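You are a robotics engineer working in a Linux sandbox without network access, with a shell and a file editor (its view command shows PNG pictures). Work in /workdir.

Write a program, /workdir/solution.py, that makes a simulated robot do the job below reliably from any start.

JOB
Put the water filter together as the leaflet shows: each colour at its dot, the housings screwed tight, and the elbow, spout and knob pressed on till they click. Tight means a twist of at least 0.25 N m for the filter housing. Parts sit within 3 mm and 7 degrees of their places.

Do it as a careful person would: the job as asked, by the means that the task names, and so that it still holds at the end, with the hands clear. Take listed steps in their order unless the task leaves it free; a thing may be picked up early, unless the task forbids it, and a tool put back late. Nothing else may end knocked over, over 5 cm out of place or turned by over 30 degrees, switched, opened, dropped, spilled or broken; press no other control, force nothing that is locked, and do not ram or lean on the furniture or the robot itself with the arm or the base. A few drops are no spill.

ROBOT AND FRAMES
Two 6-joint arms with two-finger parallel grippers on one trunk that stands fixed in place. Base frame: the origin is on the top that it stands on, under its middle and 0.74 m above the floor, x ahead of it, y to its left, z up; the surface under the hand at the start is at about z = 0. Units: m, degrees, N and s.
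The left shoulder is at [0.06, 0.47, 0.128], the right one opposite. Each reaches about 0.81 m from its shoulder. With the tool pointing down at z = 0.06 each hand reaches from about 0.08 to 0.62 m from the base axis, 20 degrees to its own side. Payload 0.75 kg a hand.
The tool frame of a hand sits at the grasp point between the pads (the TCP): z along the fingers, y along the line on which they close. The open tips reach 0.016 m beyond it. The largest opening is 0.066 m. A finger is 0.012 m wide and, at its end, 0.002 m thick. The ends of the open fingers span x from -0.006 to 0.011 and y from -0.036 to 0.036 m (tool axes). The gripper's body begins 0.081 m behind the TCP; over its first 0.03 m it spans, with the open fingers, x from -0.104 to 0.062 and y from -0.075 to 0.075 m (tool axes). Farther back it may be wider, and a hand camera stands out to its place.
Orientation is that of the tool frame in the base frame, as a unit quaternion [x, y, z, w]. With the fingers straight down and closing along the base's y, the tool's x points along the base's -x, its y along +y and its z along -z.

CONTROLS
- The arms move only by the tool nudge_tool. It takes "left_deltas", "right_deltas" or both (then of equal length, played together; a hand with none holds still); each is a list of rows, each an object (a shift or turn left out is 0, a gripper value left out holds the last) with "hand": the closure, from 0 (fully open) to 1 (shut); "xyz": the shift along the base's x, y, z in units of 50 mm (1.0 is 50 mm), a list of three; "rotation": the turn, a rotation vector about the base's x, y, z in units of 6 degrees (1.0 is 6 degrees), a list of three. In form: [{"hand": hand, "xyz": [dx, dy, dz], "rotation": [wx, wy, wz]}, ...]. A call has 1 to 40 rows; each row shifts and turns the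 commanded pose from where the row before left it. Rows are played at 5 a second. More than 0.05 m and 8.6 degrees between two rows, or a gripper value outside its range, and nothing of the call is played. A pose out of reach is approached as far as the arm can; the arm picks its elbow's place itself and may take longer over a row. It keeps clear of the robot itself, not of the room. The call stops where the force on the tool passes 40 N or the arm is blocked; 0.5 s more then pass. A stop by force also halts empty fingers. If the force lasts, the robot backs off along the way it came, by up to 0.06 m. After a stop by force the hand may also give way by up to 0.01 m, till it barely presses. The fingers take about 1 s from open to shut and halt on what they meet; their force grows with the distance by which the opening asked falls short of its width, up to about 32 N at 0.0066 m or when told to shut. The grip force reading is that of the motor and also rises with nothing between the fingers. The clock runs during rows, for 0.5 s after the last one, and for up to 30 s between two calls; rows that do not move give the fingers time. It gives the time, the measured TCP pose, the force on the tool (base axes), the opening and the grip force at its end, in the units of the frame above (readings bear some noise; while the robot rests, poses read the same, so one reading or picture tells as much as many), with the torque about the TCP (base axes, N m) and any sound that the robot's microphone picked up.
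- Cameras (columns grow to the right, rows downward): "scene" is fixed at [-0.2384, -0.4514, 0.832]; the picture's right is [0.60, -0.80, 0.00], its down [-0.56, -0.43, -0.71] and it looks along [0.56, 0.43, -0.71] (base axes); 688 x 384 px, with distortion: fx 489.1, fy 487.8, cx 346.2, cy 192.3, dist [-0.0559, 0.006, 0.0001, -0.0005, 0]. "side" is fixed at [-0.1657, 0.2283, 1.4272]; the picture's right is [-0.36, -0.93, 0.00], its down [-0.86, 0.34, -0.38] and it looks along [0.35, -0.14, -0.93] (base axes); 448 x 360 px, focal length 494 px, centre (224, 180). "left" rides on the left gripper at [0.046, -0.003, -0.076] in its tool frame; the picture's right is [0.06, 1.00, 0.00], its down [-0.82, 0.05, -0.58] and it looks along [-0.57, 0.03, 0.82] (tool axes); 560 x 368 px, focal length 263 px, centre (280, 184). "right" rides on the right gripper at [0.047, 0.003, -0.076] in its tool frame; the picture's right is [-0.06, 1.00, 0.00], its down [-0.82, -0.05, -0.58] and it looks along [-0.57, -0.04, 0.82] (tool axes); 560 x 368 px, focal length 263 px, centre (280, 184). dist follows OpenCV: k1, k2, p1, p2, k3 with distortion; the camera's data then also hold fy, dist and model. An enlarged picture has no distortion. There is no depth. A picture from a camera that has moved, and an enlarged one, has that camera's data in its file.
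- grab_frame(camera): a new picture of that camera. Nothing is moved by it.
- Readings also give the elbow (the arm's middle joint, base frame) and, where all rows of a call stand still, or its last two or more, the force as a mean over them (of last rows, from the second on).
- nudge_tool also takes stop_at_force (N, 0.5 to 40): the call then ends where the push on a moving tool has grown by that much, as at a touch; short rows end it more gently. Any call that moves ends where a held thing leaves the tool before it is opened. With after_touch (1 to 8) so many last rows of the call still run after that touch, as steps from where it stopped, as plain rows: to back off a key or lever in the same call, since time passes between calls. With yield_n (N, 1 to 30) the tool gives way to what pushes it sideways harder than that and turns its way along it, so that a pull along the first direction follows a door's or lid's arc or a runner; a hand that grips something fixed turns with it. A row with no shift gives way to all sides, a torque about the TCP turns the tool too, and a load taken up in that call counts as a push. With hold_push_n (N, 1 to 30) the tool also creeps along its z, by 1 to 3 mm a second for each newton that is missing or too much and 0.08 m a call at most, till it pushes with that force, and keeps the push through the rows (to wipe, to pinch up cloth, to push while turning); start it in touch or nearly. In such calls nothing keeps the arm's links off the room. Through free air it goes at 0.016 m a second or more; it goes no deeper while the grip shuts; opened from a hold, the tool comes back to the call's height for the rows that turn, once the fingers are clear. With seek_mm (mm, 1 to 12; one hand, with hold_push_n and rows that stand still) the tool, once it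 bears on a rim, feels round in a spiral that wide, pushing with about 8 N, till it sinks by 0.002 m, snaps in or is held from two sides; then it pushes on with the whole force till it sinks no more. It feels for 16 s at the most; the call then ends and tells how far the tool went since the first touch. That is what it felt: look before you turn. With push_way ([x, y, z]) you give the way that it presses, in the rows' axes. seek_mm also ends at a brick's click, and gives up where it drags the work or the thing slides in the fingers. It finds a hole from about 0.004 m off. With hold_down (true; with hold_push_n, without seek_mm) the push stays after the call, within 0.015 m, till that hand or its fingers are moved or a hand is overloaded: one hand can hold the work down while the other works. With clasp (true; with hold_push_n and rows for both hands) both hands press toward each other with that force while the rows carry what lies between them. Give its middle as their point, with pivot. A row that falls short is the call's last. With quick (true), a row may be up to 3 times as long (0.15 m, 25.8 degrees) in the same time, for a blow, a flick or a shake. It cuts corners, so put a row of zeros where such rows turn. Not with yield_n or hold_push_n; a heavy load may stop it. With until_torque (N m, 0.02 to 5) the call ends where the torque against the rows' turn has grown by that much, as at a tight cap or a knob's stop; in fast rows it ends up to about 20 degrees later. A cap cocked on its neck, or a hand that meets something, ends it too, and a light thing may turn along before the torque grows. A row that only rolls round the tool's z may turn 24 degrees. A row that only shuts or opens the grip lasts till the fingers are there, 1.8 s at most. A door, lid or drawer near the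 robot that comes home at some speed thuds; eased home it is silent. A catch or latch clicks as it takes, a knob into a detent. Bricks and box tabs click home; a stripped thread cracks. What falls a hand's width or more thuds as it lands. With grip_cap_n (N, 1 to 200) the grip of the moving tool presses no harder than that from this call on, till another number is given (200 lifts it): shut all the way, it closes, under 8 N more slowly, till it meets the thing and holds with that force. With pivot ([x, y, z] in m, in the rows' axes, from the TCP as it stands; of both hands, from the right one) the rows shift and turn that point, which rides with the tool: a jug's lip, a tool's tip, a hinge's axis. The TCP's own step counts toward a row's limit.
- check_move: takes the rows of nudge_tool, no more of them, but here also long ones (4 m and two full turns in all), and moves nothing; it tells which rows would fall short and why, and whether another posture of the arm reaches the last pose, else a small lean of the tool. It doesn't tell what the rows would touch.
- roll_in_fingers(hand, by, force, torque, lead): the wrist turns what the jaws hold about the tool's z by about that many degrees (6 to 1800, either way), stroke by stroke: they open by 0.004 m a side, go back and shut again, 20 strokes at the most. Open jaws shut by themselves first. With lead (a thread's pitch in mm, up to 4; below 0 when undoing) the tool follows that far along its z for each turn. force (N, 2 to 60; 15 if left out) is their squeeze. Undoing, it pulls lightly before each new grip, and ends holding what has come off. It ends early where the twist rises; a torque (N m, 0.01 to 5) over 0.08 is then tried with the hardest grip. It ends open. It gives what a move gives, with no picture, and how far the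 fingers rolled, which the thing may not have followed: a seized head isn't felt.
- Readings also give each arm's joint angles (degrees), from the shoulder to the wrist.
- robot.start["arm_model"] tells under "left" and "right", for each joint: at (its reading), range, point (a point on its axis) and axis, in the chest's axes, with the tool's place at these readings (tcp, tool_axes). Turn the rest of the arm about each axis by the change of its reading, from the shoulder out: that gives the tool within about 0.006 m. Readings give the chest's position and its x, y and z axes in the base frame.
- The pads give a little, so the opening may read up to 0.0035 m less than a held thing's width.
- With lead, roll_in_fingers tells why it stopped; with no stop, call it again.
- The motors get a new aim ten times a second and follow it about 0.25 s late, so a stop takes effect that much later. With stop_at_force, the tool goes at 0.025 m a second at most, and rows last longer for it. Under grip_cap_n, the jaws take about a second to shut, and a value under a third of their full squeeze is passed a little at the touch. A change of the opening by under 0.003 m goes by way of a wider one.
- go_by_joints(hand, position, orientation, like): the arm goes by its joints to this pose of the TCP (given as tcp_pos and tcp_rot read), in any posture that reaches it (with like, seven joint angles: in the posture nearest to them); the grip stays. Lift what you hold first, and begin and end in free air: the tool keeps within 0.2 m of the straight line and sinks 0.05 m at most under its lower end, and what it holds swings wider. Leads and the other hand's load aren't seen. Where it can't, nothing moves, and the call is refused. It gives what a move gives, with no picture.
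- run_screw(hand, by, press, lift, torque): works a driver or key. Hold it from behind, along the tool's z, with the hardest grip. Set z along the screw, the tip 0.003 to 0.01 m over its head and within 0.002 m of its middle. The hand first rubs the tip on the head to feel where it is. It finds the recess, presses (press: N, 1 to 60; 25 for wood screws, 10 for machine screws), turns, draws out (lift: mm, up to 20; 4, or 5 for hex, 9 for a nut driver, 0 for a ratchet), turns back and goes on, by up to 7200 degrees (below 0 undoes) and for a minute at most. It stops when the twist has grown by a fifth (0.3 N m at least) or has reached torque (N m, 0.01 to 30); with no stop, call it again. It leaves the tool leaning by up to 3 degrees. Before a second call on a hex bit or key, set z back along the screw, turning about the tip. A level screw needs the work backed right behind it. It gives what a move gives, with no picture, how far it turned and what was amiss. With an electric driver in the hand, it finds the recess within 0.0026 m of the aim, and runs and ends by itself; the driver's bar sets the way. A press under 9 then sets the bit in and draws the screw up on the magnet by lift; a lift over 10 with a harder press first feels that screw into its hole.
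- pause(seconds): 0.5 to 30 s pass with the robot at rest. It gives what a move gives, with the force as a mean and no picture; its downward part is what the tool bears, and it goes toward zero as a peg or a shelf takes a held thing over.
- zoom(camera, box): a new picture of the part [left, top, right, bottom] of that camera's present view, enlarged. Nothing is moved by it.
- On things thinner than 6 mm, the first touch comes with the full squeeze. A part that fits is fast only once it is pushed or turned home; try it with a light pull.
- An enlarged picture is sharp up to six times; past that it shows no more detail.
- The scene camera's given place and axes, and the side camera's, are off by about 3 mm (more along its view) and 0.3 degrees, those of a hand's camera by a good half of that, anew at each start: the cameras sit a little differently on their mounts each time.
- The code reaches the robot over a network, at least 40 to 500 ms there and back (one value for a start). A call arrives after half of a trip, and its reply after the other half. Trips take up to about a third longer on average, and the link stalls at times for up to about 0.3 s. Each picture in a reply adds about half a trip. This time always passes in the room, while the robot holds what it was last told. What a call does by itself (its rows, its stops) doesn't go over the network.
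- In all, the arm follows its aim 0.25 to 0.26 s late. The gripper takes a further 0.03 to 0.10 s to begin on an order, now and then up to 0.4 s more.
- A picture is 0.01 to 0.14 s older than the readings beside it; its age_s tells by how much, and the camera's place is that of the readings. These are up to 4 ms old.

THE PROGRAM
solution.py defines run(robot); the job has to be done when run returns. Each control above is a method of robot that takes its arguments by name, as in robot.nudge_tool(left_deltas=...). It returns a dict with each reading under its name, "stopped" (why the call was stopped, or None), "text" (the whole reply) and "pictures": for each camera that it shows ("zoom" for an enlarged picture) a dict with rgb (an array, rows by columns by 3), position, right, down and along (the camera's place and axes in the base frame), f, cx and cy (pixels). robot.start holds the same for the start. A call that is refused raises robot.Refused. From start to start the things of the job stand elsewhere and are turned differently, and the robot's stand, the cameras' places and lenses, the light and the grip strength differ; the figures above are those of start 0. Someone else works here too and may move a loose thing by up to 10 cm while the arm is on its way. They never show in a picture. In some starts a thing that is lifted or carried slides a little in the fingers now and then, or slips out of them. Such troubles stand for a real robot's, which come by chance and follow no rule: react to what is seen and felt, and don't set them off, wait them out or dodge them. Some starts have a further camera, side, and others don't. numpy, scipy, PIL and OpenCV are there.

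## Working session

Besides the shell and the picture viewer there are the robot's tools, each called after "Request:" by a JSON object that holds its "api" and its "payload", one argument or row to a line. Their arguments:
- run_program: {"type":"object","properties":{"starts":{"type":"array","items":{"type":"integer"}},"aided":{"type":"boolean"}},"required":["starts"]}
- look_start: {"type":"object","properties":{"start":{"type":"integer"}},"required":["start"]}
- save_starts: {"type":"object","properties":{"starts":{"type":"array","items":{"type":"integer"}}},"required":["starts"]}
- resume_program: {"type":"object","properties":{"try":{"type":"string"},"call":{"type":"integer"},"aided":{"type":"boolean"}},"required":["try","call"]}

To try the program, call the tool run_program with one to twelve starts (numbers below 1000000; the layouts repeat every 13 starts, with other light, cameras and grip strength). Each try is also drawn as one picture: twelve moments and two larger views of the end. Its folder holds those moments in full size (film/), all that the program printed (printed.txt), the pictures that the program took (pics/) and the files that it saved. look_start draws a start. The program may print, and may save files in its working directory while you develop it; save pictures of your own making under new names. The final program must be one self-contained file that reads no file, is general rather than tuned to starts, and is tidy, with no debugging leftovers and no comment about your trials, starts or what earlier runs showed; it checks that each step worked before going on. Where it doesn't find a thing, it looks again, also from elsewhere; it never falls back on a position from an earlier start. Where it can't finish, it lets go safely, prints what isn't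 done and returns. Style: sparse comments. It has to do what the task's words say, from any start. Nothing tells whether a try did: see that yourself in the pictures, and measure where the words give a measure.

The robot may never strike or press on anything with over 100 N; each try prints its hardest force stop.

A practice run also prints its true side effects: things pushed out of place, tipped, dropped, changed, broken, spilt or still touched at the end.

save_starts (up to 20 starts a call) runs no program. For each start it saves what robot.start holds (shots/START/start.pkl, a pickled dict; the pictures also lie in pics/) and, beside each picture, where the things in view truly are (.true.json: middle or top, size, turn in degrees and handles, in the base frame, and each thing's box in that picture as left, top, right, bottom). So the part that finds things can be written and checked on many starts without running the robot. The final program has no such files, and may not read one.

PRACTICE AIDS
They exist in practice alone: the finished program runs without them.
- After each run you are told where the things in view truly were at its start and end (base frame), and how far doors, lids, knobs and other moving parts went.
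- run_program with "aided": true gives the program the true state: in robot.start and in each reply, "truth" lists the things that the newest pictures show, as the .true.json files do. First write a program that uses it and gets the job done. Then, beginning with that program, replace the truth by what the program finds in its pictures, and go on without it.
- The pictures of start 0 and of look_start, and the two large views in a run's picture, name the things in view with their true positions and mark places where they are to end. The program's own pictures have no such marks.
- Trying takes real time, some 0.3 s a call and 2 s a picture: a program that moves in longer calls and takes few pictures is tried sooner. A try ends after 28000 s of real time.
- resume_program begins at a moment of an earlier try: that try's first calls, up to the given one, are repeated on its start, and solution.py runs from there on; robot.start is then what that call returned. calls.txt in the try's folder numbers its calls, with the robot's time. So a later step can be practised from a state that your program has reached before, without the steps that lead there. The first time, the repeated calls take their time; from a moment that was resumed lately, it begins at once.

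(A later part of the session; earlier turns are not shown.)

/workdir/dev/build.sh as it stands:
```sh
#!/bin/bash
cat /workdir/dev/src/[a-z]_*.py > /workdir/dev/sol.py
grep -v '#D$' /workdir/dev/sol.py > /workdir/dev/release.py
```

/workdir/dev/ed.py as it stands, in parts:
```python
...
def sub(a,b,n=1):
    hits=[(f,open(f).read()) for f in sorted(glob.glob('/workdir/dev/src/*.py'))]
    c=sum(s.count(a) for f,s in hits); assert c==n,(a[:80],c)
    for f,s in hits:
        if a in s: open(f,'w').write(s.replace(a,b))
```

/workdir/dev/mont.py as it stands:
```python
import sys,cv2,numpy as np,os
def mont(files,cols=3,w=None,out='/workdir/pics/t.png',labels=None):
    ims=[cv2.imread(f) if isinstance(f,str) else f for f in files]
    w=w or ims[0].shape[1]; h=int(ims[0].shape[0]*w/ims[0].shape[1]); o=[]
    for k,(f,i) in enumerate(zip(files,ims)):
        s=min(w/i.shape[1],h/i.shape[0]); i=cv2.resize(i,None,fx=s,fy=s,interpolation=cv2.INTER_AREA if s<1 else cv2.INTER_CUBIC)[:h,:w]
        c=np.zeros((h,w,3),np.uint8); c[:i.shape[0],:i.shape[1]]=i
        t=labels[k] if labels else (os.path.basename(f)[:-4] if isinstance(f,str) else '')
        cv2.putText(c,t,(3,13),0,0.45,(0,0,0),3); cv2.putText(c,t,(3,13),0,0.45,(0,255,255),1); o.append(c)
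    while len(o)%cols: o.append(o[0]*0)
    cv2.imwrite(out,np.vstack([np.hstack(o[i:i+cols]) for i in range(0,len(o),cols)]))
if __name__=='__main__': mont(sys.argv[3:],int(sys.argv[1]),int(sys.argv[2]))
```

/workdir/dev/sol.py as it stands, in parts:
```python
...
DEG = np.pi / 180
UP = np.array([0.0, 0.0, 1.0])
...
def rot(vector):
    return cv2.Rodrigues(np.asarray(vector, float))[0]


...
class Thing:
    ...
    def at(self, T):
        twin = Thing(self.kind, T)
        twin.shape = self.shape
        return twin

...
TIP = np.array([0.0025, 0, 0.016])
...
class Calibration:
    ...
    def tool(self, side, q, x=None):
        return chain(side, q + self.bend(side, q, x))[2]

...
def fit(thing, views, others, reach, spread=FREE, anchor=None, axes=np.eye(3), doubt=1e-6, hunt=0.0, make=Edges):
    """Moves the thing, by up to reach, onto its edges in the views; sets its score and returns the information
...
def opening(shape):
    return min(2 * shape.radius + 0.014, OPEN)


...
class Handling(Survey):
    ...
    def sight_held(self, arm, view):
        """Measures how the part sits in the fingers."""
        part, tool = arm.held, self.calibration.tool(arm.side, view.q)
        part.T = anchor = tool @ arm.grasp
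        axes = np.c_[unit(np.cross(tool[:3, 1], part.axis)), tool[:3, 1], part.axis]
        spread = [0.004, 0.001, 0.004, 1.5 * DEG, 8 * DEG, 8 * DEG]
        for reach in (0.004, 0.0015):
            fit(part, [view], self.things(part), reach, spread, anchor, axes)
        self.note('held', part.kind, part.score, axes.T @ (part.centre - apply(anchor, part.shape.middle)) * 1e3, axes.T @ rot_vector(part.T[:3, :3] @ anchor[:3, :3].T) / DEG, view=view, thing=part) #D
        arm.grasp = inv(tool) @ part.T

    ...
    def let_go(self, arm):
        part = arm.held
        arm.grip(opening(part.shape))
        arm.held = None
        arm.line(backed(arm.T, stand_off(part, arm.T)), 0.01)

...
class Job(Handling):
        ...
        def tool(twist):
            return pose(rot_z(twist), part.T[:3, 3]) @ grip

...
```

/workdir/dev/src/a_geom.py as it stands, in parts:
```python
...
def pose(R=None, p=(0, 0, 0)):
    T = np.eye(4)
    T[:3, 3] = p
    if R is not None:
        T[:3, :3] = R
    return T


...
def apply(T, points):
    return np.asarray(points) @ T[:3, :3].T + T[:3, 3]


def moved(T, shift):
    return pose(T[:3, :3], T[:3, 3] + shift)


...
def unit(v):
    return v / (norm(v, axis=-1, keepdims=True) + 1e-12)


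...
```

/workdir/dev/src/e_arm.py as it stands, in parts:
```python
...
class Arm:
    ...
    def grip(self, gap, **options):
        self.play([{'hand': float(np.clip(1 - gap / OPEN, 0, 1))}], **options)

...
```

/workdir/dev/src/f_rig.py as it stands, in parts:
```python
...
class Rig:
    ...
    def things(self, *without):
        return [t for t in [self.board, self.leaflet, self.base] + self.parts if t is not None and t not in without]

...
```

```bash
cd /workdir/runs/033_start1; ls; grep -v '^  \|sight\|trim\|  low\| base ' out.txt | cut -c1-220 | head -150
```

```text
calls.txt
film
film.png
fits
out.txt
pics
printed.txt
rec.pkl
solution.py
547@525 PLAN housing [0.,31.] right True 1.46 29.04 29.00
557@533 grip 0.40 [1.153,-0.151,0.416] [0.6,1.9,1.] gap 53.10
561@537[3] held housing 0.67 [-0.2,0.2,0.6] [0.422,-0.01,0.078]
570@547 enter -1.84 [-0.6,-1.1,75.7] 1.27 [-1.9,-3.,-1.9]
572@547[5] held housing 0.66 [-0.,0.,-0.] [-0.,-0.,0.]
582@558 enter 1.30 [1.,-0.1,6.8] 0.51 [-7.1,-12.3,10.]
586@561[7] seated housing 0.65 [-0.6,0.,0.6] [-0.5,0.1,-0.5]
586@561 strokes left 24.00 120.00
594@573[9] upright 0.58 [-0.5,0.8,0.3]
596@577   turn 0.09 [4.4,-6.6,1.2] [0.212,-0.181,-1.433] 0.10 
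597@580   turn 0.08 [-5.1,4.5,1.8] [0.2,-0.1,-1.9] 0.10 
600@585[10] upright 0.58 [0.294,0.178,-0.694]
602@589   turn 0.09 [2.4,-2.2,2.3] [-1.,0.4,0.] 0.00 
603@591   turn 0.08 [-7.,5.5,1.4] [0.271,0.6,-0.135] 0.10 
606@596[11] upright 0.61 [-0.,-0.1,-0.7]
608@600   turn 0.07 [4.3,-5.9,1.4] [-0.5,0.1,-0.8] 0.10 
609@602   turn 0.09 [-4.3,3.5,2.3] [0.,-0.1,-0.8] 0.00 
612@607[12] upright 0.58 [-0.,-0.1,-0.6]
614@611   turn 0.08 [4.3,-4.7,0.9] [-0.3,0.3,-0.] 0.10 
615@613   turn 0.11 [-4.2,2.6,1.5] [-0.,0.5,-0.2] 0.10 
618@618[13] upright 0.65 [0.1,0.2,-0.8]
620@622   turn 0.09 [5.1,-6.1,0.9] [-0.3,-0.1,-0.2] 0.10 
621@624   turn 0.09 [-4.6,3.7,1.3] [-0.1,-0.1,-0.5] 0.10 
624@629[14] upright 0.65 [-0.1,-0.1,-0.7]
627@634   turn 0.08 [6.,-5.9,1.] [0.251,-0.645,-0.528] 0.00 
628@636   turn 0.11 [-3.2,1.8,0.8] [-0.1,-0.9,-1.2] 0.00 
631@641[15] upright 0.63 [-0.1,-0.3,-0.5]
634@646   turn 0.07 [8.6,-10.5,-3.2] [1.4,-1.9,1.1] 0.10 
635@648   turn 0.10 [-1.6,0.,0.3] [-0.5,-2.,0.3] 0.00 
638@653[16] upright 0.63 [0.226,0.118,-0.679]
642@658   turn 0.07 [5.9,-7.3,1.] [0.204,-0.744,1.127] 0.10 
643@660   turn 0.09 [-3.,2.8,0.8] [-0.3,-0.6,0.6] 0.10 
646@666[17] upright 0.60 [-0.3,0.2,-1.]
650@671   turn 0.08 [3.8,-5.1,1.6] [-0.2,0.3,0.8] 0.10 
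651@674   turn 0.27 [-4.5,3.6,0.2] [0.571,0.293,-0.108] 0.10 
654@678[18] upright 0.64 [0.,-0.,-0.2]
658@684   turn 0.73 [-1.7,1.5,3.1] [-1.7,6.1,-0.1] 0.20 
663@689[20] seated housing 0.64 [0.635,0.547,0.19] [-0.4,-0.1,0.]
663@689 PLAN housing [-85.,31.] right False 1.20 0.23 0.00
674@702 grip -1.48 [0.457,0.211,-1.498] [0.2,0.5,-2.4] gap 52.90
678@709[23] held housing 0.58 [0.1,-0.1,0.5] [-0.,-0.3,-0.]
685@717 PLAN housing [-85.,31.] left True 0.18 9.23 8.00
690@726 TROUBLE the housing is not where it was
700@742 found housing 0.74 [158.6,-100.9,0.] 0.18
700@742 PLAN housing [-85.,31.] left True 0.20 7.97 8.00
710@755 grip -0.05 [0.371,0.406,-0.056] [0.2,0.8,-2.5] gap 52.60
714@760[27] held housing 0.58 [0.2,-0.1,-0.3] [-0.1,0.,0.]
723@769 enter 0.82 [-0.8,0.1,78.3] 0.74 [0.3,-0.8,0.5]
725@769[29] held housing 0.55 [0.,0.,0.] [0.1,-0.,0.]
732@778 enter 0.07 [0.1,0.1,5.6] 0.42 [-0.7,0.4,0.6]
736@781[31] seated housing 0.48 [0.457,0.097,-0.184] [-0.4,-0.1,-1.6]
736@781 strokes left 0.00 180.00
743@788[33] upright 0.54 [-0.3,0.1,-0.2]
747@794   turn 0.09 [-1.,1.7,0.2] [1.4,-0.5,2.6] 0.00 
748@796   turn 0.05 [8.2,-7.3,4.] [1.2,-0.1,1.7] 0.00 
749@798   turn 0.07 [7.7,-4.6,0.2] [0.4,-0.,2.] 0.00 
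752@805[34] upright 0.54 [-0.2,0.2,-1.]
756@810   turn 0.10 [-1.4,3.2,-0.1] [1.5,-0.8,3.] 0.00 
757@812   turn 0.10 [10.1,-6.6,3.1] [1.5,-0.5,2.2] 0.10 
758@815   turn 0.10 [7.2,-4.2,-0.5] [-0.5,-0.,1.7] 0.10 
761@821[35] upright 0.55 [-1.1,0.7,-1.1]
764@826   turn 0.07 [0.3,1.9,0.1] [0.2,-0.1,4.1] 0.00 
765@828   turn 0.06 [4.1,-2.2,0.6] [0.3,0.3,3.4] 0.00 
766@830   turn 0.04 [9.3,-7.,1.3] [0.3,0.4,3.1] 0.10 
769@837[36] upright 0.58 [-0.9,0.5,-1.]
772@842   turn 0.11 [-1.2,3.9,0.9] [0.7,-0.1,3.5] 0.10 
773@844   turn 0.02 [5.8,-4.1,2.4] [1.1,0.3,2.9] 0.10 
774@846   turn 0.03 [8.3,-6.3,2.] [-0.8,1.3,2.7] 0.00 
777@852[37] upright 0.56 [-2.5,1.3,-1.1]
783@860   turn 0.08 [1.8,-0.7,0.5] [0.8,-0.2,3.9] 0.10 
784@863   turn 0.07 [6.3,-3.9,1.3] [1.2,0.1,3.2] 0.10 
785@865   turn 0.09 [8.3,-6.5,-0.5] [0.6,0.2,3.3] 0.10 
788@872[38] upright 0.57 [-0.5,0.3,-0.6]
791@876   turn 0.08 [-4.5,4.8,0.1] [-1.7,1.3,3.4] 0.00 
792@879   turn 0.07 [5.,-2.4,2.5] [-0.8,2.3,3.1] 0.10 
793@881   turn 0.03 [7.9,-5.3,-0.5] [0.5,2.,2.8] 0.00 
796@888[39] upright 0.55 [-1.6,0.9,-1.2]
801@894   turn 0.37 [-11.4,10.9,1.6] [-7.5,2.7,-6.4] 0.10 
802@896   turn 0.21 [4.7,9.1,5.] [15.8,27.3,-6.2] 0.10 
804@898 TROUBLE the left arm was stopped: stopped in row 3 (left hand): the held thing left the tool; the commanded pose is now the measured one
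917@970 PLAN housing [-85.,31.] right False 1.20 0.12 0.00
928@986 grip -0.50 [-1.5,0.1,-0.5] [-1.7,0.4,-0.7] gap 53.50
932@991[42] held housing 0.33 [-0.5,-0.2,-3.] [-0.2,1.8,0.1]
933@992 ASTRAY [3.2,1.,10.1] [0.1,1.1,0.4] [-0.4,0.4,9.5]
940@999 PLAN housing [-85.,31.] left True 0.18 8.99 8.00
945@1007 TROUBLE the housing is not where it was
955@1024 found housing 0.73 [160.4,-95.2,-0.] 0.19
1059@1087 PLAN housing [-85.,31.] left True 0.18 7.96 8.00
1072@1105 grip -0.96 [0.906,-1.234,-0.967] [1.,-1.6,-0.8] gap 52.80
1076@1110[46] held housing 0.54 [-0.1,-0.3,0.2] [-0.4,-0.2,-0.]
1084@1118 enter 10.45 [0.4,-0.,88.] 0.32 [-4.5,3.9,15.7]
1086@1118[48] held housing 0.53 [-0.,-0.,0.2] [0.1,-0.1,-0.]
1086@1118 TROUBLE the left arm cannot reach
1090@1122[49] held housing 0.38 [0.7,0.2,-4.3] [0.2,2.6,-0.3]
1095@1129 PLAN housing [-85.,31.] left True 0.39 14.96 15.00
1106@1136 grip -0.30 [-1.4,0.8,-0.3] [-1.4,1.3,-1.9] gap 53.00
1110@1141[52] held housing 0.59 [-0.4,-0.1,-0.1] [-0.1,-0.1,-0.]
1118@1147 enter 10.85 [0.7,-0.5,88.4] 0.51 [-0.9,-0.5,14.3]
1120@1147[54] held housing 0.60 [0.1,0.1,-0.] [0.,-0.2,0.]
1123@1149[55] held housing 0.60 [-0.,-0.,-0.] [-0.,0.,0.]
1136@1160 enter 11.25 [0.7,0.3,88.7] 0.47 [-0.7,3.3,18.7]
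1138@1160[57] held housing 0.58 [-0.,-0.,0.1] [-0.1,-0.,-0.]
1141@1162[58] held housing 0.60 [0.,0.,-0.1] [0.1,-0.,-0.]
1154@1173 enter 11.45 [0.4,0.1,88.9] 0.37 [-1.1,3.6,16.]
1156@1173[60] held housing 0.57 [0.1,-0.,0.1] [-0.1,-0.3,-0.]
1159@1174[61] held housing 0.60 [0.,0.,-0.] [-0.,-0.,0.]
1172@1186 enter 11.32 [1.2,0.3,88.8] 1.35 [1.5,1.9,20.]
1174@1186[63] held housing 0.58 [-0.2,0.1,0.2] [0.2,0.3,-0.]
1177@1188[64] held housing 0.61 [0.,-0.,-0.1] [0.1,-0.,-0.]
1177@1188 TROUBLE the housing does not go in
1181@1192[65] held housing 0.64 [-0.1,0.,-0.] [-0.1,0.1,0.]
1185@1197 PLAN housing [-85.,31.] left True 0.39 14.39 15.00
1195@1204 grip -0.03 [-0.2,-1.1,-0.] [0.2,-0.9,-1.4] gap 52.80
1198@1208 TROUBLE the left arm was stopped: stopped in row 9 (left hand): the held thing left the tool; the commanded pose is now the measured one
Traceback (most recent call last):
sol.Trouble: the housing could not be set in its place
```

View /workdir/runs/033_start1/film.png

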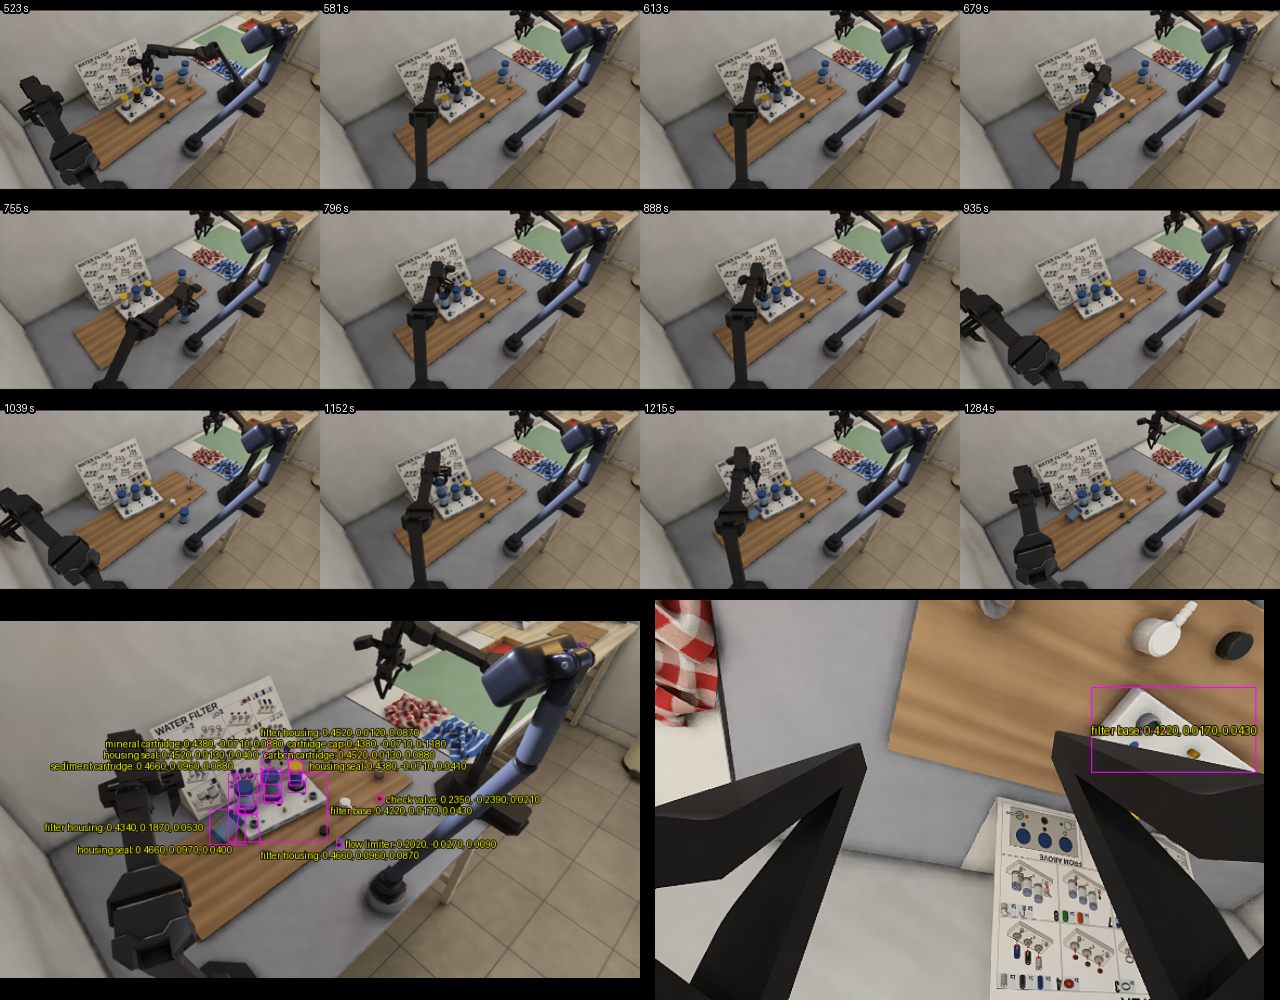

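```bash
cd /workdir/dev; cat rr.py; cat harness.py; python rr.py 033_start1 247 264 left | cut -c1-260; grep -A22 '^796@' ../runs/033_start1/out.txt | cut -c1-200
```

```text
import sys,harness,numpy as np
R=harness.records('/workdir/runs/'+sys.argv[1]); side=sys.argv[4] if len(sys.argv)>4 else 'left'
for i in range(int(sys.argv[2]),min(int(sys.argv[3])+1,len(R))):
    name,k,r=R[i]
    if name in('zoom','grab_frame'): continue
    rows=k.get(side+'_deltas',[]); s=np.sum([x.get('xyz',[0,0,0]) for x in rows],0)*50 if rows else ''
    print(i,name,len(rows),s,{a:b for a,b in k.items() if 'deltas' not in a},[x['hand'] for x in rows if 'hand' in x][:1],r['clock'],r[side+'_tcp_pos'],r[side+'_force'],r[side+'_wrist_torque'],r[side+'_finger_gap'],r[side+'_grip_force'],r['stopped'],{a:b for a,b in r.items() if not a.startswith(('left','right','chest')) and a not in('pictures','text','clock','stopped')})
"""dev only: records the robot's replies, logs to out.txt"""
import sys, pickle, time, contextlib, traceback, copy, numpy as np, cv2
np.set_printoptions(suppress=True,linewidth=220,precision=3)
class Refused(Exception): pass
def pack(r):
    r=dict(r); r['pictures']={k:{**p,'rgb':cv2.imencode('.png',np.asarray(p['rgb']),[cv2.IMWRITE_PNG_COMPRESSION,1])[1]} for k,p in (r.get('pictures') or {}).items()}; return r
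def unpack(r):
    r=dict(r); r['pictures']={k:{**p,'rgb':cv2.imdecode(p['rgb'],1)} for k,p in r['pictures'].items()}; return r
class Rec:
    def __init__(s,robot):
        s.robot=robot; s.start=robot.start; s.Refused=robot.Refused; s.n=0; s.f=open('rec.pkl','wb'); pickle.dump(('start',{},pack(robot.start)),s.f); s.last=robot.start; s.clock=0
    def note(s,*words,view=None,thing=None):
        tag=''
        if view is not None:
            import ds,os
            s.k=s.__dict__.get('k',0)+1; tag=f'[{s.k}]'; os.makedirs('fits',exist_ok=True)
            cv2.imwrite(f'fits/{s.k:03d}_{words[0]}.jpg',ds.show(view,[thing] if thing else []),[cv2.IMWRITE_JPEG_QUALITY,92])
        f=lambda w:np.array2string(w.astype(float),precision=1 if np.abs(w).max()>1.6 or len(w)!=3 or w[0]<.2 else 3,separator=',').replace(' ','') if isinstance(w,np.ndarray) else f'{w:.2f}' if isinstance(w,(float,np.floating)) else w
        print(f'{s.n}@{s.clock:.0f}{tag}',*map(f,words))
    def __getattr__(s,name):
        if name.startswith('__'): raise AttributeError(name)
        def call(**k):
            r=getattr(s.robot,name)(**k); s.n+=1; s.last=r; s.clock=r.get('clock',s.clock); pickle.dump((name,k,pack(r)),s.f); s.f.flush(); return r
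        return call
def records(d):
    out=[]
    with open(d+'/rec.pkl','rb') as f:
        while True:
            try: out.append(pickle.load(f))
            except Exception: return out
def save(obj,name,rig):
    r=rig.robot; rig.robot=None
    try: pickle.dump(obj,open(name,'wb'))
    finally: rig.robot=r
def logged(main):
    def run(robot):
        t=time.process_time()
        with open('out.txt','w',buffering=1) as f, contextlib.redirect_stdout(f):
            try: res=main(Rec(robot))
            except Exception: res=traceback.format_exc()[-600:]; print(traceback.format_exc())
        print(res,'cpu',round(time.process_time()-t))
    return run

def checkpoint(rig,name):
    for t in rig.things(): t.edges=[]
    save((rig,rig.robot.n),name+'.ck',rig); print('checkpoint',name,rig.robot.n)
def restore(path,robot):
    rig,n=pickle.load(open('/workdir/runs/'+path+'.ck','rb')); rig.robot=robot; robot.n=n
    import sol
    for t in rig.parts: t.shape=sol.SHAPES[t.kind]
    rig.__dict__.setdefault('sounds','')
    for a in rig.arms.values(): a.read(robot.start); a.sync()
    return rig

class Replay:
    """plays recorded replies back; pictures are matched in order"""
    Refused=Refused
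    def __init__(s,run):
        s.R=records('/workdir/runs/'+run); s.start=unpack(s.R[0][2]); s.i=0
    def __getattr__(s,name):
        if name.startswith('__'): raise AttributeError(name)
        def call(**k):
            if name in('zoom','grab_frame'):
                s.i+=1
                while s.i<len(s.R) and s.R[s.i][0]!=name: s.i+=1
                if s.i>=len(s.R): raise SystemExit
            elif s.i+1>=len(s.R): raise SystemExit
            elif s.R[s.i+1][0]==name: s.i+=1
            return unpack(s.R[s.i][2])
        return call
247 nudge_tool 8 [-4.275 -0.81   4.61 ] {} [] 878.7 [0.4389, 0.1087, 0.1379] [5.0, -2.4, 2.5] [-0.15, 0.7, 0.07] 0.0525 23.3 None {}
248 nudge_tool 8 [-3.269 -0.031  6.588] {} [] 881.0 [0.4376, 0.109, 0.1375] [7.9, -5.3, -0.5] [0.13, 0.29, 0.03] 0.0525 23.4 None {}
249 nudge_tool 1 [0 0 0] {} [0.0] 882.0 [0.4341, 0.1066, 0.1375] [5.3, -4.4, 1.3] [0.02, 0.03, 0.01] 0.0659 0.1 None {}
250 nudge_tool 25 [ 6.65   6.98  -0.297] {} [] 887.6 [0.4361, 0.1081, 0.1384] [3.4, -3.2, 0.2] [-0.03, -0.01, -0.02] 0.0659 0.1 None {}
252 nudge_tool 3 [  2.729   2.198 -19.317] {} [] 888.9 [0.4372, 0.1124, 0.1297] [-2.3, 1.2, 0.3] [0.03, -0.01, 0.03] 0.0659 0.0 None {}
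253 nudge_tool 1 [ 1.929 -0.693 -0.056] {} [] 889.7 [0.439, 0.1128, 0.1285] [-3.1, 3.3, -0.5] [-0.01, 0.07, -0.05] 0.0659 0.0 None {}
254 nudge_tool 1 [-0.464 -1.993  0.078] {} [] 890.5 [0.4394, 0.1106, 0.1286] [-1.9, 1.1, -0.5] [0.04, 0.01, -0.05] 0.0659 0.0 None {}
255 nudge_tool 1 [0 0 0] {} [1.0] 892.0 [0.4397, 0.1104, 0.1286] [-2.1, 1.1, 1.0] [0.08, 0.05, -0.05] 0.0526 22.7 None {}
256 nudge_tool 8 [-5.347 -5.828 -2.359] {} [] 894.2 [0.4326, 0.1113, 0.1273] [-11.4, 10.9, 1.6] [0.02, 0.06, 0.37] 0.0507 18.2 None {}
257 nudge_tool 8 [-3.915 -0.495  4.043] {} [] 896.4 [0.4535, 0.1338, 0.1271] [4.7, 9.1, 5.0] [0.05, -0.14, 0.21] 0.0218 17.6 None {}
258 nudge_tool 8 [-2.86   0.304  7.053] {} [] 897.6 [0.4565, 0.1361, 0.1285] [2.0, -1.5, 1.0] [0.01, -0.01, -0.04] 0.0 17.4 stopped in row 3 (left hand): the held thing left the tool; the commanded pose is now the measured one {'stopped in row 3 (left hand)': 
259 go_by_joints 0  {'hand': 'left', 'position': [0.4581446772588426, 0.13472526359766712, 0.1436994469072915], 'like': [-39.88953674208531, 36.6471101724297, 0.0, 54.28654571588763, -0.5500331994535816, 91.5933122083542, 40.93682689741703], 'orientation': [0.
260 nudge_tool 1 [0 0 0] {} [0.0] 900.0 [0.457, 0.1355, 0.1285] [2.5, -1.8, 0.8] [0.06, 0.0, 0.02] 0.0661 0.0 None {}
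261 nudge_tool 2 [ 0.341  0.239 54.108] {} [] 901.0 [0.4565, 0.136, 0.1866] [-5.6, 3.4, -2.7] [0.0, -0.02, 0.07] 0.0661 0.1 None {}
262 nudge_tool 3 [-39.497  18.282  88.447] {} [] 902.1 [0.4247, 0.1529, 0.265] [0.2, 1.0, -1.3] [-0.01, -0.06, -0.02] 0.0661 0.0 None {}
264 nudge_tool 6 [-27.563 -24.901  -5.536] {} [] 904.1 [0.3961, 0.1269, 0.2646] [4.5, -3.8, 2.6] [-0.03, -0.01, -0.03] 0.0661 0.0 None {}
796@888[39] upright 0.55 [-1.6,0.9,-1.2]
797@889   low [-2.2,1.2,-7.1] [-2.3,1.2,0.3]
797@889   trim [-2.2,1.2,-1.1] [-2.3,1.2,0.3]
798@890   trim [-0.3,1.7,-2.3] [-3.1,3.3,-0.5]
799@890   trim [0.1,-0.7,-2.2] [-1.9,1.1,-0.5]
801@894   turn 0.37 [-11.4,10.9,1.6] [-7.5,2.7,-6.4] 0.10 
802@896   turn 0.21 [4.7,9.1,5.] [15.8,27.3,-6.2] 0.10 
804@898 TROUBLE the left arm was stopped: stopped in row 3 (left hand): the held thing left the tool; the commanded pose is now the measured one
917@970 PLAN housing [-85.,31.] right False 1.20 0.12 0.00
922@981[40] sight housing 0.57 [-0.1,0.3,1.] z 13.55 tilt 0.11
925@982[41] sight housing 0.50 [-0.2,-0.1,0.1] z 13.60 tilt 0.30
926@984   trim [-0.9,-0.6,3.5] [0.2,-0.4,1.5]
927@984   low [-1.6,-0.,-0.5] [0.8,0.2,1.5]
928@986 grip -0.50 [-1.5,0.1,-0.5] [-1.7,0.4,-0.7] gap 53.50
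932@991[42] held housing 0.33 [-0.5,-0.2,-3.] [-0.2,1.8,0.1]
933@992 ASTRAY [3.2,1.,10.1] [0.1,1.1,0.4] [-0.4,0.4,9.5]
936@995   low [1.5,5.5,15.6] [-2.,-6.8,21.2]
937@996   low [1.7,6.6,15.8] [-2.5,-10.5,24.4]
938@996   low [1.8,7.3,15.9] [-2.,-10.7,29.6]
940@999 PLAN housing [-85.,31.] left True 0.18 8.99 8.00
945@1007[43] sight housing 0.34 [0.8,-1.6,1.6] z -5.60 tilt 1.31
945@1007 TROUBLE the housing is not where it was
955@1024 found housing 0.73 [160.4,-95.2,-0.] 0.19
```

```bash
cd /workdir/runs/033_start1; sed -n '/^663@689 PLAN/,/^710@/p' out.txt | cut -c1-200; ls fits | head -70 | tr '\n' ' '; cd ../../dev; python mont.py 3 1500 ../runs/033_start1/fits/0{23,24,25,42,43,44}_*.jpg
```

```text
663@689 PLAN housing [-85.,31.] right False 1.20 0.23 0.00
668@697[21] sight housing 0.65 [-0.6,-0.7,1.7] z 2.21 tilt 0.33
671@699[22] sight housing 0.59 [-0.1,-0.3,-0.2] z 1.97 tilt 0.24
672@700   trim [0.9,-0.4,3.2] [0.1,-0.1,1.8]
673@701   low [0.339,0.222,-1.48] [0.1,-0.8,0.2]
674@702 grip -1.48 [0.457,0.211,-1.498] [0.2,0.5,-2.4] gap 52.90
678@709[23] held housing 0.58 [0.1,-0.1,0.5] [-0.,-0.3,-0.]
680@712   low [-2.4,-2.4,1.9] [-0.4,-0.4,-0.2]
681@712   low [-2.2,-2.8,1.] [-1.5,-1.3,4.7]
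682@713   low [-2.2,-1.6,1.] [-0.7,-1.6,4.8]
683@714   low [-2.1,-1.7,0.9] [-1.9,-4.9,10.8]
685@717 PLAN housing [-85.,31.] left True 0.18 9.23 8.00
690@726[24] sight housing 0.33 [1.1,-3.6,-0.2] z -5.36 tilt 1.55
690@726 TROUBLE the housing is not where it was
700@742 found housing 0.74 [158.6,-100.9,0.] 0.18
700@742 PLAN housing [-85.,31.] left True 0.20 7.97 8.00
704@750[25] sight housing 0.55 [0.694,0.137,-0.15] z -0.14 tilt 0.19
707@751[26] sight housing 0.53 [-0.2,0.2,0.3] z 0.20 tilt 0.17
708@752   trim [-0.1,0.7,2.9] [-0.4,-0.4,1.1]
709@753   low [0.335,0.491,-0.054] [-0.4,-0.6,1.]
710@755 grip -0.05 [0.371,0.406,-0.056] [0.2,0.8,-2.5] gap 52.60
001_sight.jpg 002_sight.jpg 003_held.jpg 004_base.jpg 005_held.jpg 006_base.jpg 007_seated.jpg 008_sight.jpg 009_upright.jpg 010_upright.jpg 011_upright.jpg 012_upright.jpg 013_upright.jpg 014_upright.jpg 015_upright.jpg 016_upright.jpg 017_upright.jpg 018_upright.jpg 019_base.jpg 020_seated.jpg 021_sight.jpg 022_sight.jpg 023_held.jpg 024_sight.jpg 025_sight.jpg 026_sight.jpg 027_held.jpg 028_base.jpg 029_held.jpg 030_base.jpg 031_seated.jpg 032_sight.jpg 033_upright.jpg 034_upright.jpg 035_upright.jpg 036_upright.jpg 037_upright.jpg 038_upright.jpg 039_upright.jpg 040_sight.jpg 041_sight.jpg 042_held.jpg 043_sight.jpg 044_sight.jpg 045_sight.jpg 046_held.jpg 047_base.jpg 048_held.jpg 049_held.jpg 050_sight.jpg 051_sight.jpg 052_held.jpg 053_base.jpg 054_held.jpg 055_held.jpg 056_base.jpg 057_held.jpg 058_held.jpg 059_base.jpg 060_held.jpg 061_held.jpg 062_base.jpg 063_held.jpg 064_held.jpg 065_held.jpg 066_sight.jpg 067_sight.jpg 
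```

View /workdir/pics/t.png

```text
read_image /workdir/pics/t.png failed: ret.returncode=1, ret.stderr=b'convert: the picture is 4500x1970 pixels; each side may be at most 4096\n'
```

```bash
cd /workdir/dev; cat src/d_view.py
```

```text
# ---------------------------------------------------------------- pictures and edge fitting

def likeness(rgb, colour, shades=(-0.3, 0.25)):
    """0 to 1: how well rgb passes for the colour, within that range of log brightness; 1 for an unknown colour."""
    colour = np.asarray(colour, np.float32)
    light = np.log((rgb.max(-1) + 8) / (colour.max(-1) + 8))
    shade = np.clip(light, *shades)
    r, g, b = np.moveaxis(np.log(rgb + 10), -1, 0)
    r0, g0, b0 = np.moveaxis(np.log(colour * np.exp(shade)[..., None] + 10), -1, 0)
    u, v = r0 - g0 + 1e-3, b0 - g0
    du, dv, size = r - g - u, b - g - v, np.hypot(u, v)
    deep, hue = (du * u + dv * v) / size, (du * v - dv * u) / size
    like = np.exp(-0.5 * ((deep / (0.13 + 0.14 * size)) ** 2 + (hue / (0.13 + 0.06 * size)) ** 2 + ((light - shade) / 0.22) ** 2))
    return np.nan_to_num(like, nan=1.0)


class View:
    """A picture without distortion, with the pixels that the robot hides and the camera's corrected pose."""

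    def __init__(self, picture, camera, calibration, mount=None):
        rgb = np.asarray(picture['rgb'])
        self.f, self.centre = picture['f'], np.array([picture['cx'], picture['cy']]) - 0.5
        if 'dist' in picture:
            def matrix(fy):
                return np.array([[self.f, 0, self.centre[0]], [0, fy, self.centre[1]], [0, 0, 1]])
            rgb = cv2.undistort(rgb, matrix(picture.get('fy', self.f)), np.array(picture['dist'], float), None, matrix(self.f))
        self.rgb, self.gain = np.ascontiguousarray(rgb), np.ones(3, np.float32)
        self.size = np.array(rgb.shape[1::-1])
        self.hidden, self.maps = np.zeros(rgb.shape[:2], np.uint8), {}
        u, _, v = np.linalg.svd(np.array([picture['right'], picture['down'], picture['along']]).T)
        self.given = pose(u @ v, picture['position'])
        self.camera, self.calibration, self.mount = camera, calibration, mount
        self.q = None if mount is None else joints_for(camera, self.given @ inv(mount))
        self.refresh()

    def pose_for(self, x):
        given = self.given if self.q is None else self.calibration.tool(self.camera, self.q, x) @ self.mount
        return given @ exp_pose(x[self.calibration.camera[self.camera]])

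    def refresh(self):
        self.T = self.pose_for(self.calibration.x)
        self.origin = self.T[:3, 3]

    def project(self, points):
        p = (points - self.origin) @ self.T[:3, :3]
        return p[..., :2] / np.maximum(p[..., 2:], 1e-3) * self.f + self.centre, p[..., 2]

    def rays(self, uv):
        return np.concatenate([(uv - self.centre) / self.f, np.ones(uv.shape[:-1] + (1,))], -1) @ self.T[:3, :3].T

    def on_level(self, uv, z):
        rays = self.rays(uv)
        return self.origin + rays * (z - self.origin[2]) / np.minimum(rays[..., 2:], -1e-3)

    def sample(self, uv):
        uv = uv.astype(np.float32)
        flat = uv.reshape(len(uv), -1, 2)
        rgb = cv2.remap(self.rgb, flat, None, cv2.INTER_LINEAR, borderMode=cv2.BORDER_REPLICATE)
        return rgb.reshape(uv.shape[:-1] + (3,)) * self.gain

    def shows(self, uv):
        inside = ((uv > 3) & (uv < self.size - 4)).all(-1)
        at = np.clip(uv, 0, self.size - 1).astype(int)
        return inside & (self.hidden[at[..., 1], at[..., 0]] == 0)

    def hide_balls(self, balls):
        uv, depth = self.project(balls[:, :3])
        for spot, z, r in zip(uv, depth, balls[:, 3]):
            if z > 1.5 * r and np.abs(spot).max() < 1e4:
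                cv2.circle(self.hidden, tuple(spot.astype(int).tolist()), int((1.15 * r + 0.004) * self.f / z), 1, -1)

    def hide_fingers(self, gap):
        tool = self.calibration.tool(self.camera, self.q)
        for hull, sign in itertools.product(FINGER_HULLS, (1, -1)):
            uv, _ = self.project(apply(tool, (hull + [0, gap / 2, 0]) * [1, sign, 1]))
            cv2.fillConvexPoly(self.hidden, cv2.convexHull(uv.astype(np.int32)), 1)

    def covered(self, things):
        """1 where the robot or a known thing is."""
        mask = self.hidden.copy()
        for thing in things:
            uv, depth = self.project(apply(thing.T, thing.shape.hull))
            if thing.kind != 'board' and depth.max() > 0.03 and (depth.min() > 0.01 or thing.kind == 'leaflet'):
                hull = cv2.convexHull(np.clip(uv, -2e4, 2e4).astype(np.int32))
                cv2.fillConvexPoly(mask, hull, 1)
                cv2.polylines(mask, [hull], True, 1, int(min(0.006 * self.f / depth.max(), 12)) + 2)
        return mask

    def evidence(self, colour):
        """0 to 1 for each pixel: its likeness to the colour, or without one, how sharp a grey line it lies on."""
        key = str(colour)
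        if key not in self.maps:
            if colour.max() < 50:
                self.maps[key] = (255 * np.clip((78 - self.rgb.max(2) * self.gain.mean()) / 30, 0, 1)).astype(np.uint8)
            elif np.isnan(colour[0]):
                light = np.log(cv2.GaussianBlur(self.rgb.max(2), (0, 0), 0.8) * self.gain.mean() + 10)
                lines = np.abs(light - cv2.GaussianBlur(light, (0, 0), 2)) / 0.06 - 0.3
                self.maps[key] = (255 * np.clip(lines, 0, 1)).astype(np.uint8)
            else:
                small = cv2.resize(self.rgb, None, fx=0.5, fy=0.5, interpolation=cv2.INTER_AREA) * self.gain
                like = likeness(small, colour, (-0.1, 0.5) if colour.min() > 150 else (-0.6, 0.2))
                self.maps[key] = cv2.resize((255 * like).astype(np.uint8), tuple(self.size.tolist()))
        return self.maps[key] / np.float32(255)

    def balance(self, things):
        """Takes out colour cast and exposure, by the table, the board and the base's plate."""
        uv = np.mgrid[6:self.size[0]:14, 6:self.size[1]:14].reshape(2, -1).T.astype(float)
        uv = uv[self.shows(uv)]
        rays = self.rays(uv)
        depth, colour, which = cast(things, self.origin, rays)
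        spot = self.origin + rays * np.minimum(depth, 9)[:, None]
        flat = (spot[:, 0] > 0) & (spot[:, 0] < 0.56) & (np.abs(spot[:, 1]) < 0.55) & (spot[:, 2] < 0.0125)
        self.gain[:] = 1
        seen = self.sample(uv) + 1
        known = flat | (norm(colour - PLATE, axis=1) < 1)
        for _ in range(2 * (known.sum() > 12)):
            warm = seen[flat, 0] * self.gain[0] > 1.42 * seen[flat, 2] * self.gain[2]
            colour[flat] = np.where(warm[:, None], WOOD, TABLE)
            ratio = np.log(colour[known] / seen[known])
            light = ratio.mean(1, keepdims=True)
            self.gain[:] = np.exp(np.median(ratio - light, 0) + np.percentile(light, 40))


class Edges:
    """The edge points that a thing should show in a view, each with the colours to its two sides."""

    def __init__(self, view, thing, others):
        self.view = view
        points, tangents = thing.shape.outline(apply(inv(thing.T), view.origin))
        uv, depth = view.project(apply(thing.T, points))
        way = unit(view.project(apply(thing.T, points + 1e-4 * tangents))[0] - uv)
        normal = np.c_[way[:, 1], -way[:, 0]]
        self.scale = view.f / max(np.median(depth), 0.03)
        keep = (depth > 0.03) & view.shows(uv) & view.shows(uv + 3 * normal) & view.shows(uv - 3 * normal)
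        points, uv, depth, normal = points[keep], uv[keep], depth[keep], normal[keep]
        step = max(1.0, self.scale * 0.4 * MM)
        rays = view.rays(uv + np.array([-0.3, 0.3, -2, 2])[:, None, None] * step * normal).reshape(-1, 3)
        t, colour, which = cast([thing] + others, view.origin, rays)
        t, colour, own = t.reshape(4, -1), colour.reshape(4, -1, 3), which.reshape(4, -1) == 0
        contrast = colour[1] - colour[0]
        rim = own[0] != own[1]
        fold = own[0] & own[1] & ((norm(contrast, axis=1) > 30) | (np.isnan(colour[0, :, 0]) != np.isnan(colour[1, :, 0])))
        fold &= ~(norm(colour[3] - colour[2] - contrast, axis=1) > 0.45 * norm(contrast, axis=1))
        keep = (rim | fold) & (np.abs(np.minimum(t[0], t[1]) - depth) < 0.006)
        keep &= ~(rim & (norm(contrast, axis=1) < 12) & (colour[0].max(1) < 60))
        self.points, self.uv, self.normal, self.rim = points[keep], uv[keep], normal[keep], rim[keep]
        self.colours, self.own = colour[2:, keep].astype(np.float32), own[2:, keep]

    def __len__(self):
        return len(self.points)

    def match(self, a, b, rows=slice(None)):
        """0 to 1: how well the colours a and b, seen to the two sides, suit each edge."""
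        expected, own = self.colours[:, rows, None], self.own[:, rows, None]
        want, got = expected[1] - expected[0], b - a
        strong, size = norm(want, axis=-1), norm(got, axis=-1)
        same_way = np.clip((want * got).sum(-1) / (strong * size + 1), 0, 1) ** 2
        score = np.minimum(1, size / np.clip(np.nan_to_num(0.4 * strong), 14, 36)) * np.where(strong > 50, same_way, 1)
        for seen, colour, mine in zip((a, b), expected, own):
            least = np.where(mine, 0.05, 0.6)
            score = score * (least + (1 - least) * np.sqrt(likeness(seen, colour, (-0.6, 0.35))))
        return score

    def best_shift(self, reach):
        """The shift in the picture, within reach (m), under which the edges match best."""
        step = max(1.5, reach * self.scale / 8)
        span = np.arange(-8, 9) * min(step, reach * self.scale / 8)
        shifts = np.stack(np.meshgrid(span, span), -1).reshape(-1, 2)
        rows = slice(None, None, len(self) // 70 + 1)
        uv, across = self.uv[rows, None] + shifts, self.normal[rows, None] * step
        scores = self.match(self.view.sample(uv - across), self.view.sample(uv + across), rows).mean(0)
        return shifts[scores.argmax()], scores.max()

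    def search(self, T, shift, reach):
        """Looks across each edge for the best match within reach (px)."""
        self.uv = self.view.project(apply(T, self.points))[0] + shift
        step = max(1.0, reach / 9)
        count = int(np.ceil(reach / step))
        offsets = np.arange(-count - 2, count + 3) * step
        seen = self.view.sample(self.uv[:, None] + offsets[:, None] * self.normal[:, None])
        slope = norm(seen[:, 3:-1] - seen[:, 1:-3], axis=-1)
        score = self.match(seen[:, :-4], seen[:, 4:]) * np.minimum(1, 0.3 + slope / (norm(seen[:, 4:] - seen[:, :-4], axis=-1) + 1))
        score[:, 1:-1] *= (slope[:, 1:-1] >= slope[:, :-2]) & (slope[:, 1:-1] > slope[:, 2:])
        offsets, rows = offsets[2:-2], np.arange(len(self))
        i = 1 + (score * np.exp(-0.7 * (offsets / reach) ** 2))[:, 1:-1].argmax(1)
        a, b, c = slope[rows, i - 1], slope[rows, i], slope[rows, i + 1]
        found = offsets[i] + step * np.clip(0.5 * (a - c) / (a - 2 * b + c - 1e-6), -0.6, 0.6)
        self.target = (self.uv * self.normal).sum(1) + found
        self.weight = score[rows, i] * (score[rows, i] > 0.15)

    def linearise(self, T, pivot):
        """Misses (px), and their change with a shift of T and a turn about the pivot, in T's own axes."""
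        uv, depth = self.view.project(apply(T, self.points))
        pull = np.c_[self.normal * self.view.f, -((uv - self.view.centre) * self.normal).sum(1)] / depth[:, None]
        pull = pull @ self.view.T[:3, :3].T @ T[:3, :3]
        return self.target - (uv * self.normal).sum(1), np.c_[pull, np.cross(self.points - pivot, pull)]


FREE = np.array([0.03, 0.03, 0.03, 0.3, 0.3, 0.3])
LEVEL = np.array([0.03, 0.03, 0.0005, 0.003, 0.003, 0.3])


def fit(thing, views, others, reach, spread=FREE, anchor=None, axes=np.eye(3), doubt=1e-6, hunt=0.0, make=Edges):
    """Moves the thing, by up to reach, onto its edges in the views; sets its score and returns the information
    about its pose. It may stray from the anchor by spread, along and about the axes; each view by doubt."""
    pivot = thing.shape.middle
    anchor = (thing.T if anchor is None else anchor) @ pose(None, pivot)
    turn = np.kron(np.eye(2), axes.T @ thing.T[:3, :3])
    prior = turn.T @ np.diag(1 / np.asarray(spread) ** 2) @ turn
    info, thing.score, thing.edges = np.zeros((6, 6)), 0.0, []
    offsets = {view: np.zeros(2) for view in views}
    for stage, share in enumerate((1, 0.7, 0.4, 0.2, 0)):
        if stage in (0, 2, 4):
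            sets = [e for e in (make(view, thing, others) for view in views) if len(e) > 7]
        if not sets:
            return info
        for e in sets:
            if hunt and stage == 0:
                offsets[e.view] = e.best_shift(hunt)[0]
            e.blur = max(1.0, 0.45 * MM * e.scale)
            e.reach = max(reach * share * e.scale, 2 + e.blur)
            e.search(thing.T, offsets[e.view], e.reach)
        for _ in range(3):
            info, pull, links = np.zeros((6, 6)), np.zeros(6), []
            for e in sets:
                miss, J = e.linearise(thing.T, pivot)
                e.miss = miss - e.normal @ offsets[e.view]
                weight = e.weight / (1 + (e.miss / (0.3 * e.reach)) ** 2) ** 2 / (0.3 * e.reach) ** 2
                rows = np.c_[J, miss, e.normal]
                sums = (rows.T * weight) @ rows
                links.append(np.linalg.solve(sums[7:, 7:] + np.eye(2) / (doubt * e.scale) ** 2, sums[7:, :7]))
                sums = sums[:6, :7] - sums[:6, 7:] @ links[-1]
                info, pull = info + sums[:, :6], pull + sums[:, 6]
            middle = thing.T @ pose(None, pivot)
            step = np.linalg.solve(info + prior, pull + prior @ log_pose(inv(middle) @ anchor))
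            thing.T = middle @ exp_pose(step) @ pose(None, -pivot)
            for e, link in zip(sets, links):
                offsets[e.view] = link[:, 6] - link[:, :6] @ step
    for e in sets:
        e.hits = (e.weight * np.exp(-0.5 * (e.miss / e.blur) ** 2)).sum()
    thing.edges, thing.score = sets, sum(e.hits for e in sets) / (sum(map(len, sets)) + 5 * len(views))
    return info


class FingerEdges(Edges):
    """The outline of the open fingers' ends, in the tool's frame."""

    def __init__(self, view, tool, others):
        corners = np.array([(17.3, 9.8, -20), (7.2, 0.3, 16), (-2.2, 0, 16), (-14.7, 3.2, -20)]) * MM + [0, tool.gap / 2 + 0.5 * MM, 0]
        points, normals = [], []
        for sign in (1, -1):
            ends = corners * [1, sign, 1]
            uv = view.project(apply(tool.T, ends))[0]
            for i, count in enumerate((14, 10, 14)):
                way = unit(uv[i + 1] - uv[i])
                normal = np.array([way[1], -way[0]])
                points.append(along(ends[i], ends[i + 1], count + 2)[1:-1])
                normals.append(np.tile(normal * np.sign(normal @ (uv[i] - uv.mean(0))), (count, 1)))
        self.view, self.points, self.normal, self.scale = view, np.vstack(points), np.vstack(normals), view.f / 0.1

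    def match(self, a, b, rows=slice(None)):
        return np.clip((b.max(-1) - a.max(-1) - 15) / 35, 0, 1) * (a.max(-1) < 75)
```

```bash
cd /workdir/dev; cat mont.py; python mont.py 3 500 ../runs/033_start1/fits/0{23,24,25,42,43,44}_*.jpg
```

```text
import sys,cv2,numpy as np,os
def mont(files,cols=3,w=None,out='/workdir/pics/t.png',labels=None):
    ims=[cv2.imread(f) if isinstance(f,str) else f for f in files]
    w=w or ims[0].shape[1]; h=int(ims[0].shape[0]*w/ims[0].shape[1]); o=[]
    for k,(f,i) in enumerate(zip(files,ims)):
        s=min(w/i.shape[1],h/i.shape[0]); i=cv2.resize(i,None,fx=s,fy=s,interpolation=cv2.INTER_AREA if s<1 else cv2.INTER_CUBIC)[:h,:w]
        c=np.zeros((h,w,3),np.uint8); c[:i.shape[0],:i.shape[1]]=i
        t=labels[k] if labels else (os.path.basename(f)[:-4] if isinstance(f,str) else '')
        cv2.putText(c,t,(3,13),0,0.45,(0,0,0),3); cv2.putText(c,t,(3,13),0,0.45,(0,255,255),1); o.append(c)
    while len(o)%cols: o.append(o[0]*0)
    cv2.imwrite(out,np.vstack([np.hstack(o[i:i+cols]) for i in range(0,len(o),cols)]))
if __name__=='__main__': mont(sys.argv[3:],int(sys.argv[1]),int(sys.argv[2]))
```

View /workdir/pics/t.png

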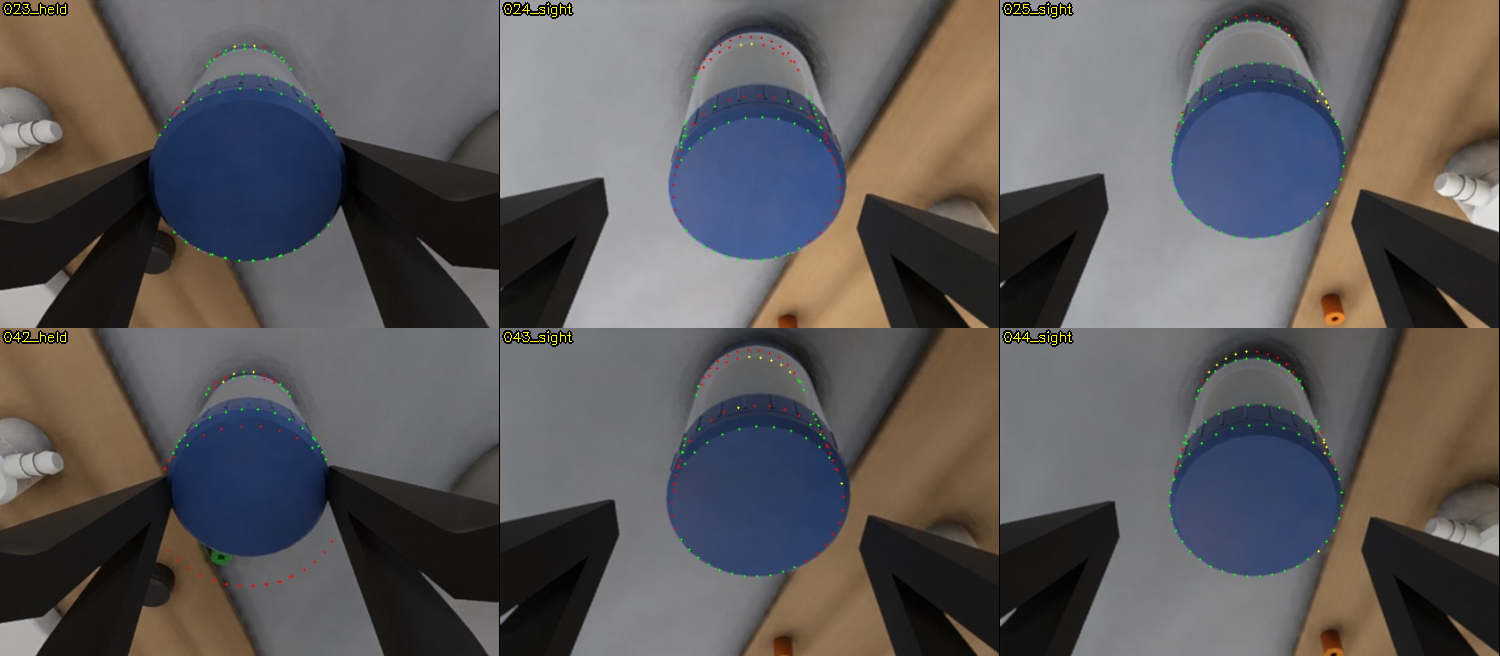

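```bash
cd /workdir/dev; cat ed.py; cat > e.py <<'EOF'
from ed import sub
sub('''        part = arm.held
        arm.grip(opening(part.shape))
        arm.held = None
''','''        part, arm.held = arm.held, None
        arm.grip(opening(part.shape))
''')
sub('''        part.T = anchor = tool @ arm.grasp
        axes = np.c_[unit(np.cross(tool[:3, 1], part.axis)), tool[:3, 1], part.axis]
        spread = [0.004, 0.001, 0.004, 1.5 * DEG, 8 * DEG, 8 * DEG]
        for reach in (0.004, 0.0015):
            fit(part, [view], self.things(part), reach, spread, anchor, axes)
''','''        anchor, others, tips = tool @ arm.grasp, self.things(part), apply(tool, TIP)
        axes = np.c_[unit(np.cross(tool[:3, 1], anchor[:3, 2])), tool[:3, 1], anchor[:3, 2]]

        def settled(slide, swing):
            guess = moved(pose(rot(tool[:3, 1] * swing * DEG), tips) @ pose(None, -tips) @ anchor, -UP * slide)
            option = part.at(guess)
            for reach in (0.004, 0.0015):
                fit(option, [view], others, reach, [0.004, 0.001, 0.004, 1.5 * DEG, 8 * DEG, 8 * DEG], guess, axes)
            return option

        best = settled(0, 0)
        if best.score < part.shape.least + 0.1:
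            slips = [settled(slide, swing) for slide in np.arange(0, 0.4 * part.shape.height, 0.005) for swing in (0, -15, 15, -32, 32)]
            best = max([best] + [t for t in slips if t.score > best.score + 0.06], key=lambda t: t.score)
        part.T, part.score, part.edges = best.T, best.score, best.edges
''')
EOF
python e.py && ./build.sh && cd .. && sed 's#CK#025_start1/step3#;s/FROM/5/;s/TO/8/' sol_steps.py > solution.py; cat solution.py
```

```text
import glob
def sub(a,b,n=1):
    hits=[(f,open(f).read()) for f in sorted(glob.glob('/workdir/dev/src/*.py'))]
    c=sum(s.count(a) for f,s in hits); assert c==n,(a[:80],c)
    for f,s in hits:
        if a in s: open(f,'w').write(s.replace(a,b))
import sys; sys.path.insert(0,'/workdir/dev')
from sol import *
import harness
@harness.logged
def run(robot):
    rig=harness.restore('025_start1/step3',robot)
    for k,step in list(enumerate(STEPS))[5:8]:
        for s in step: rig.fill(s)
        harness.checkpoint(rig,f'step{k}')
    return robot.clock
```

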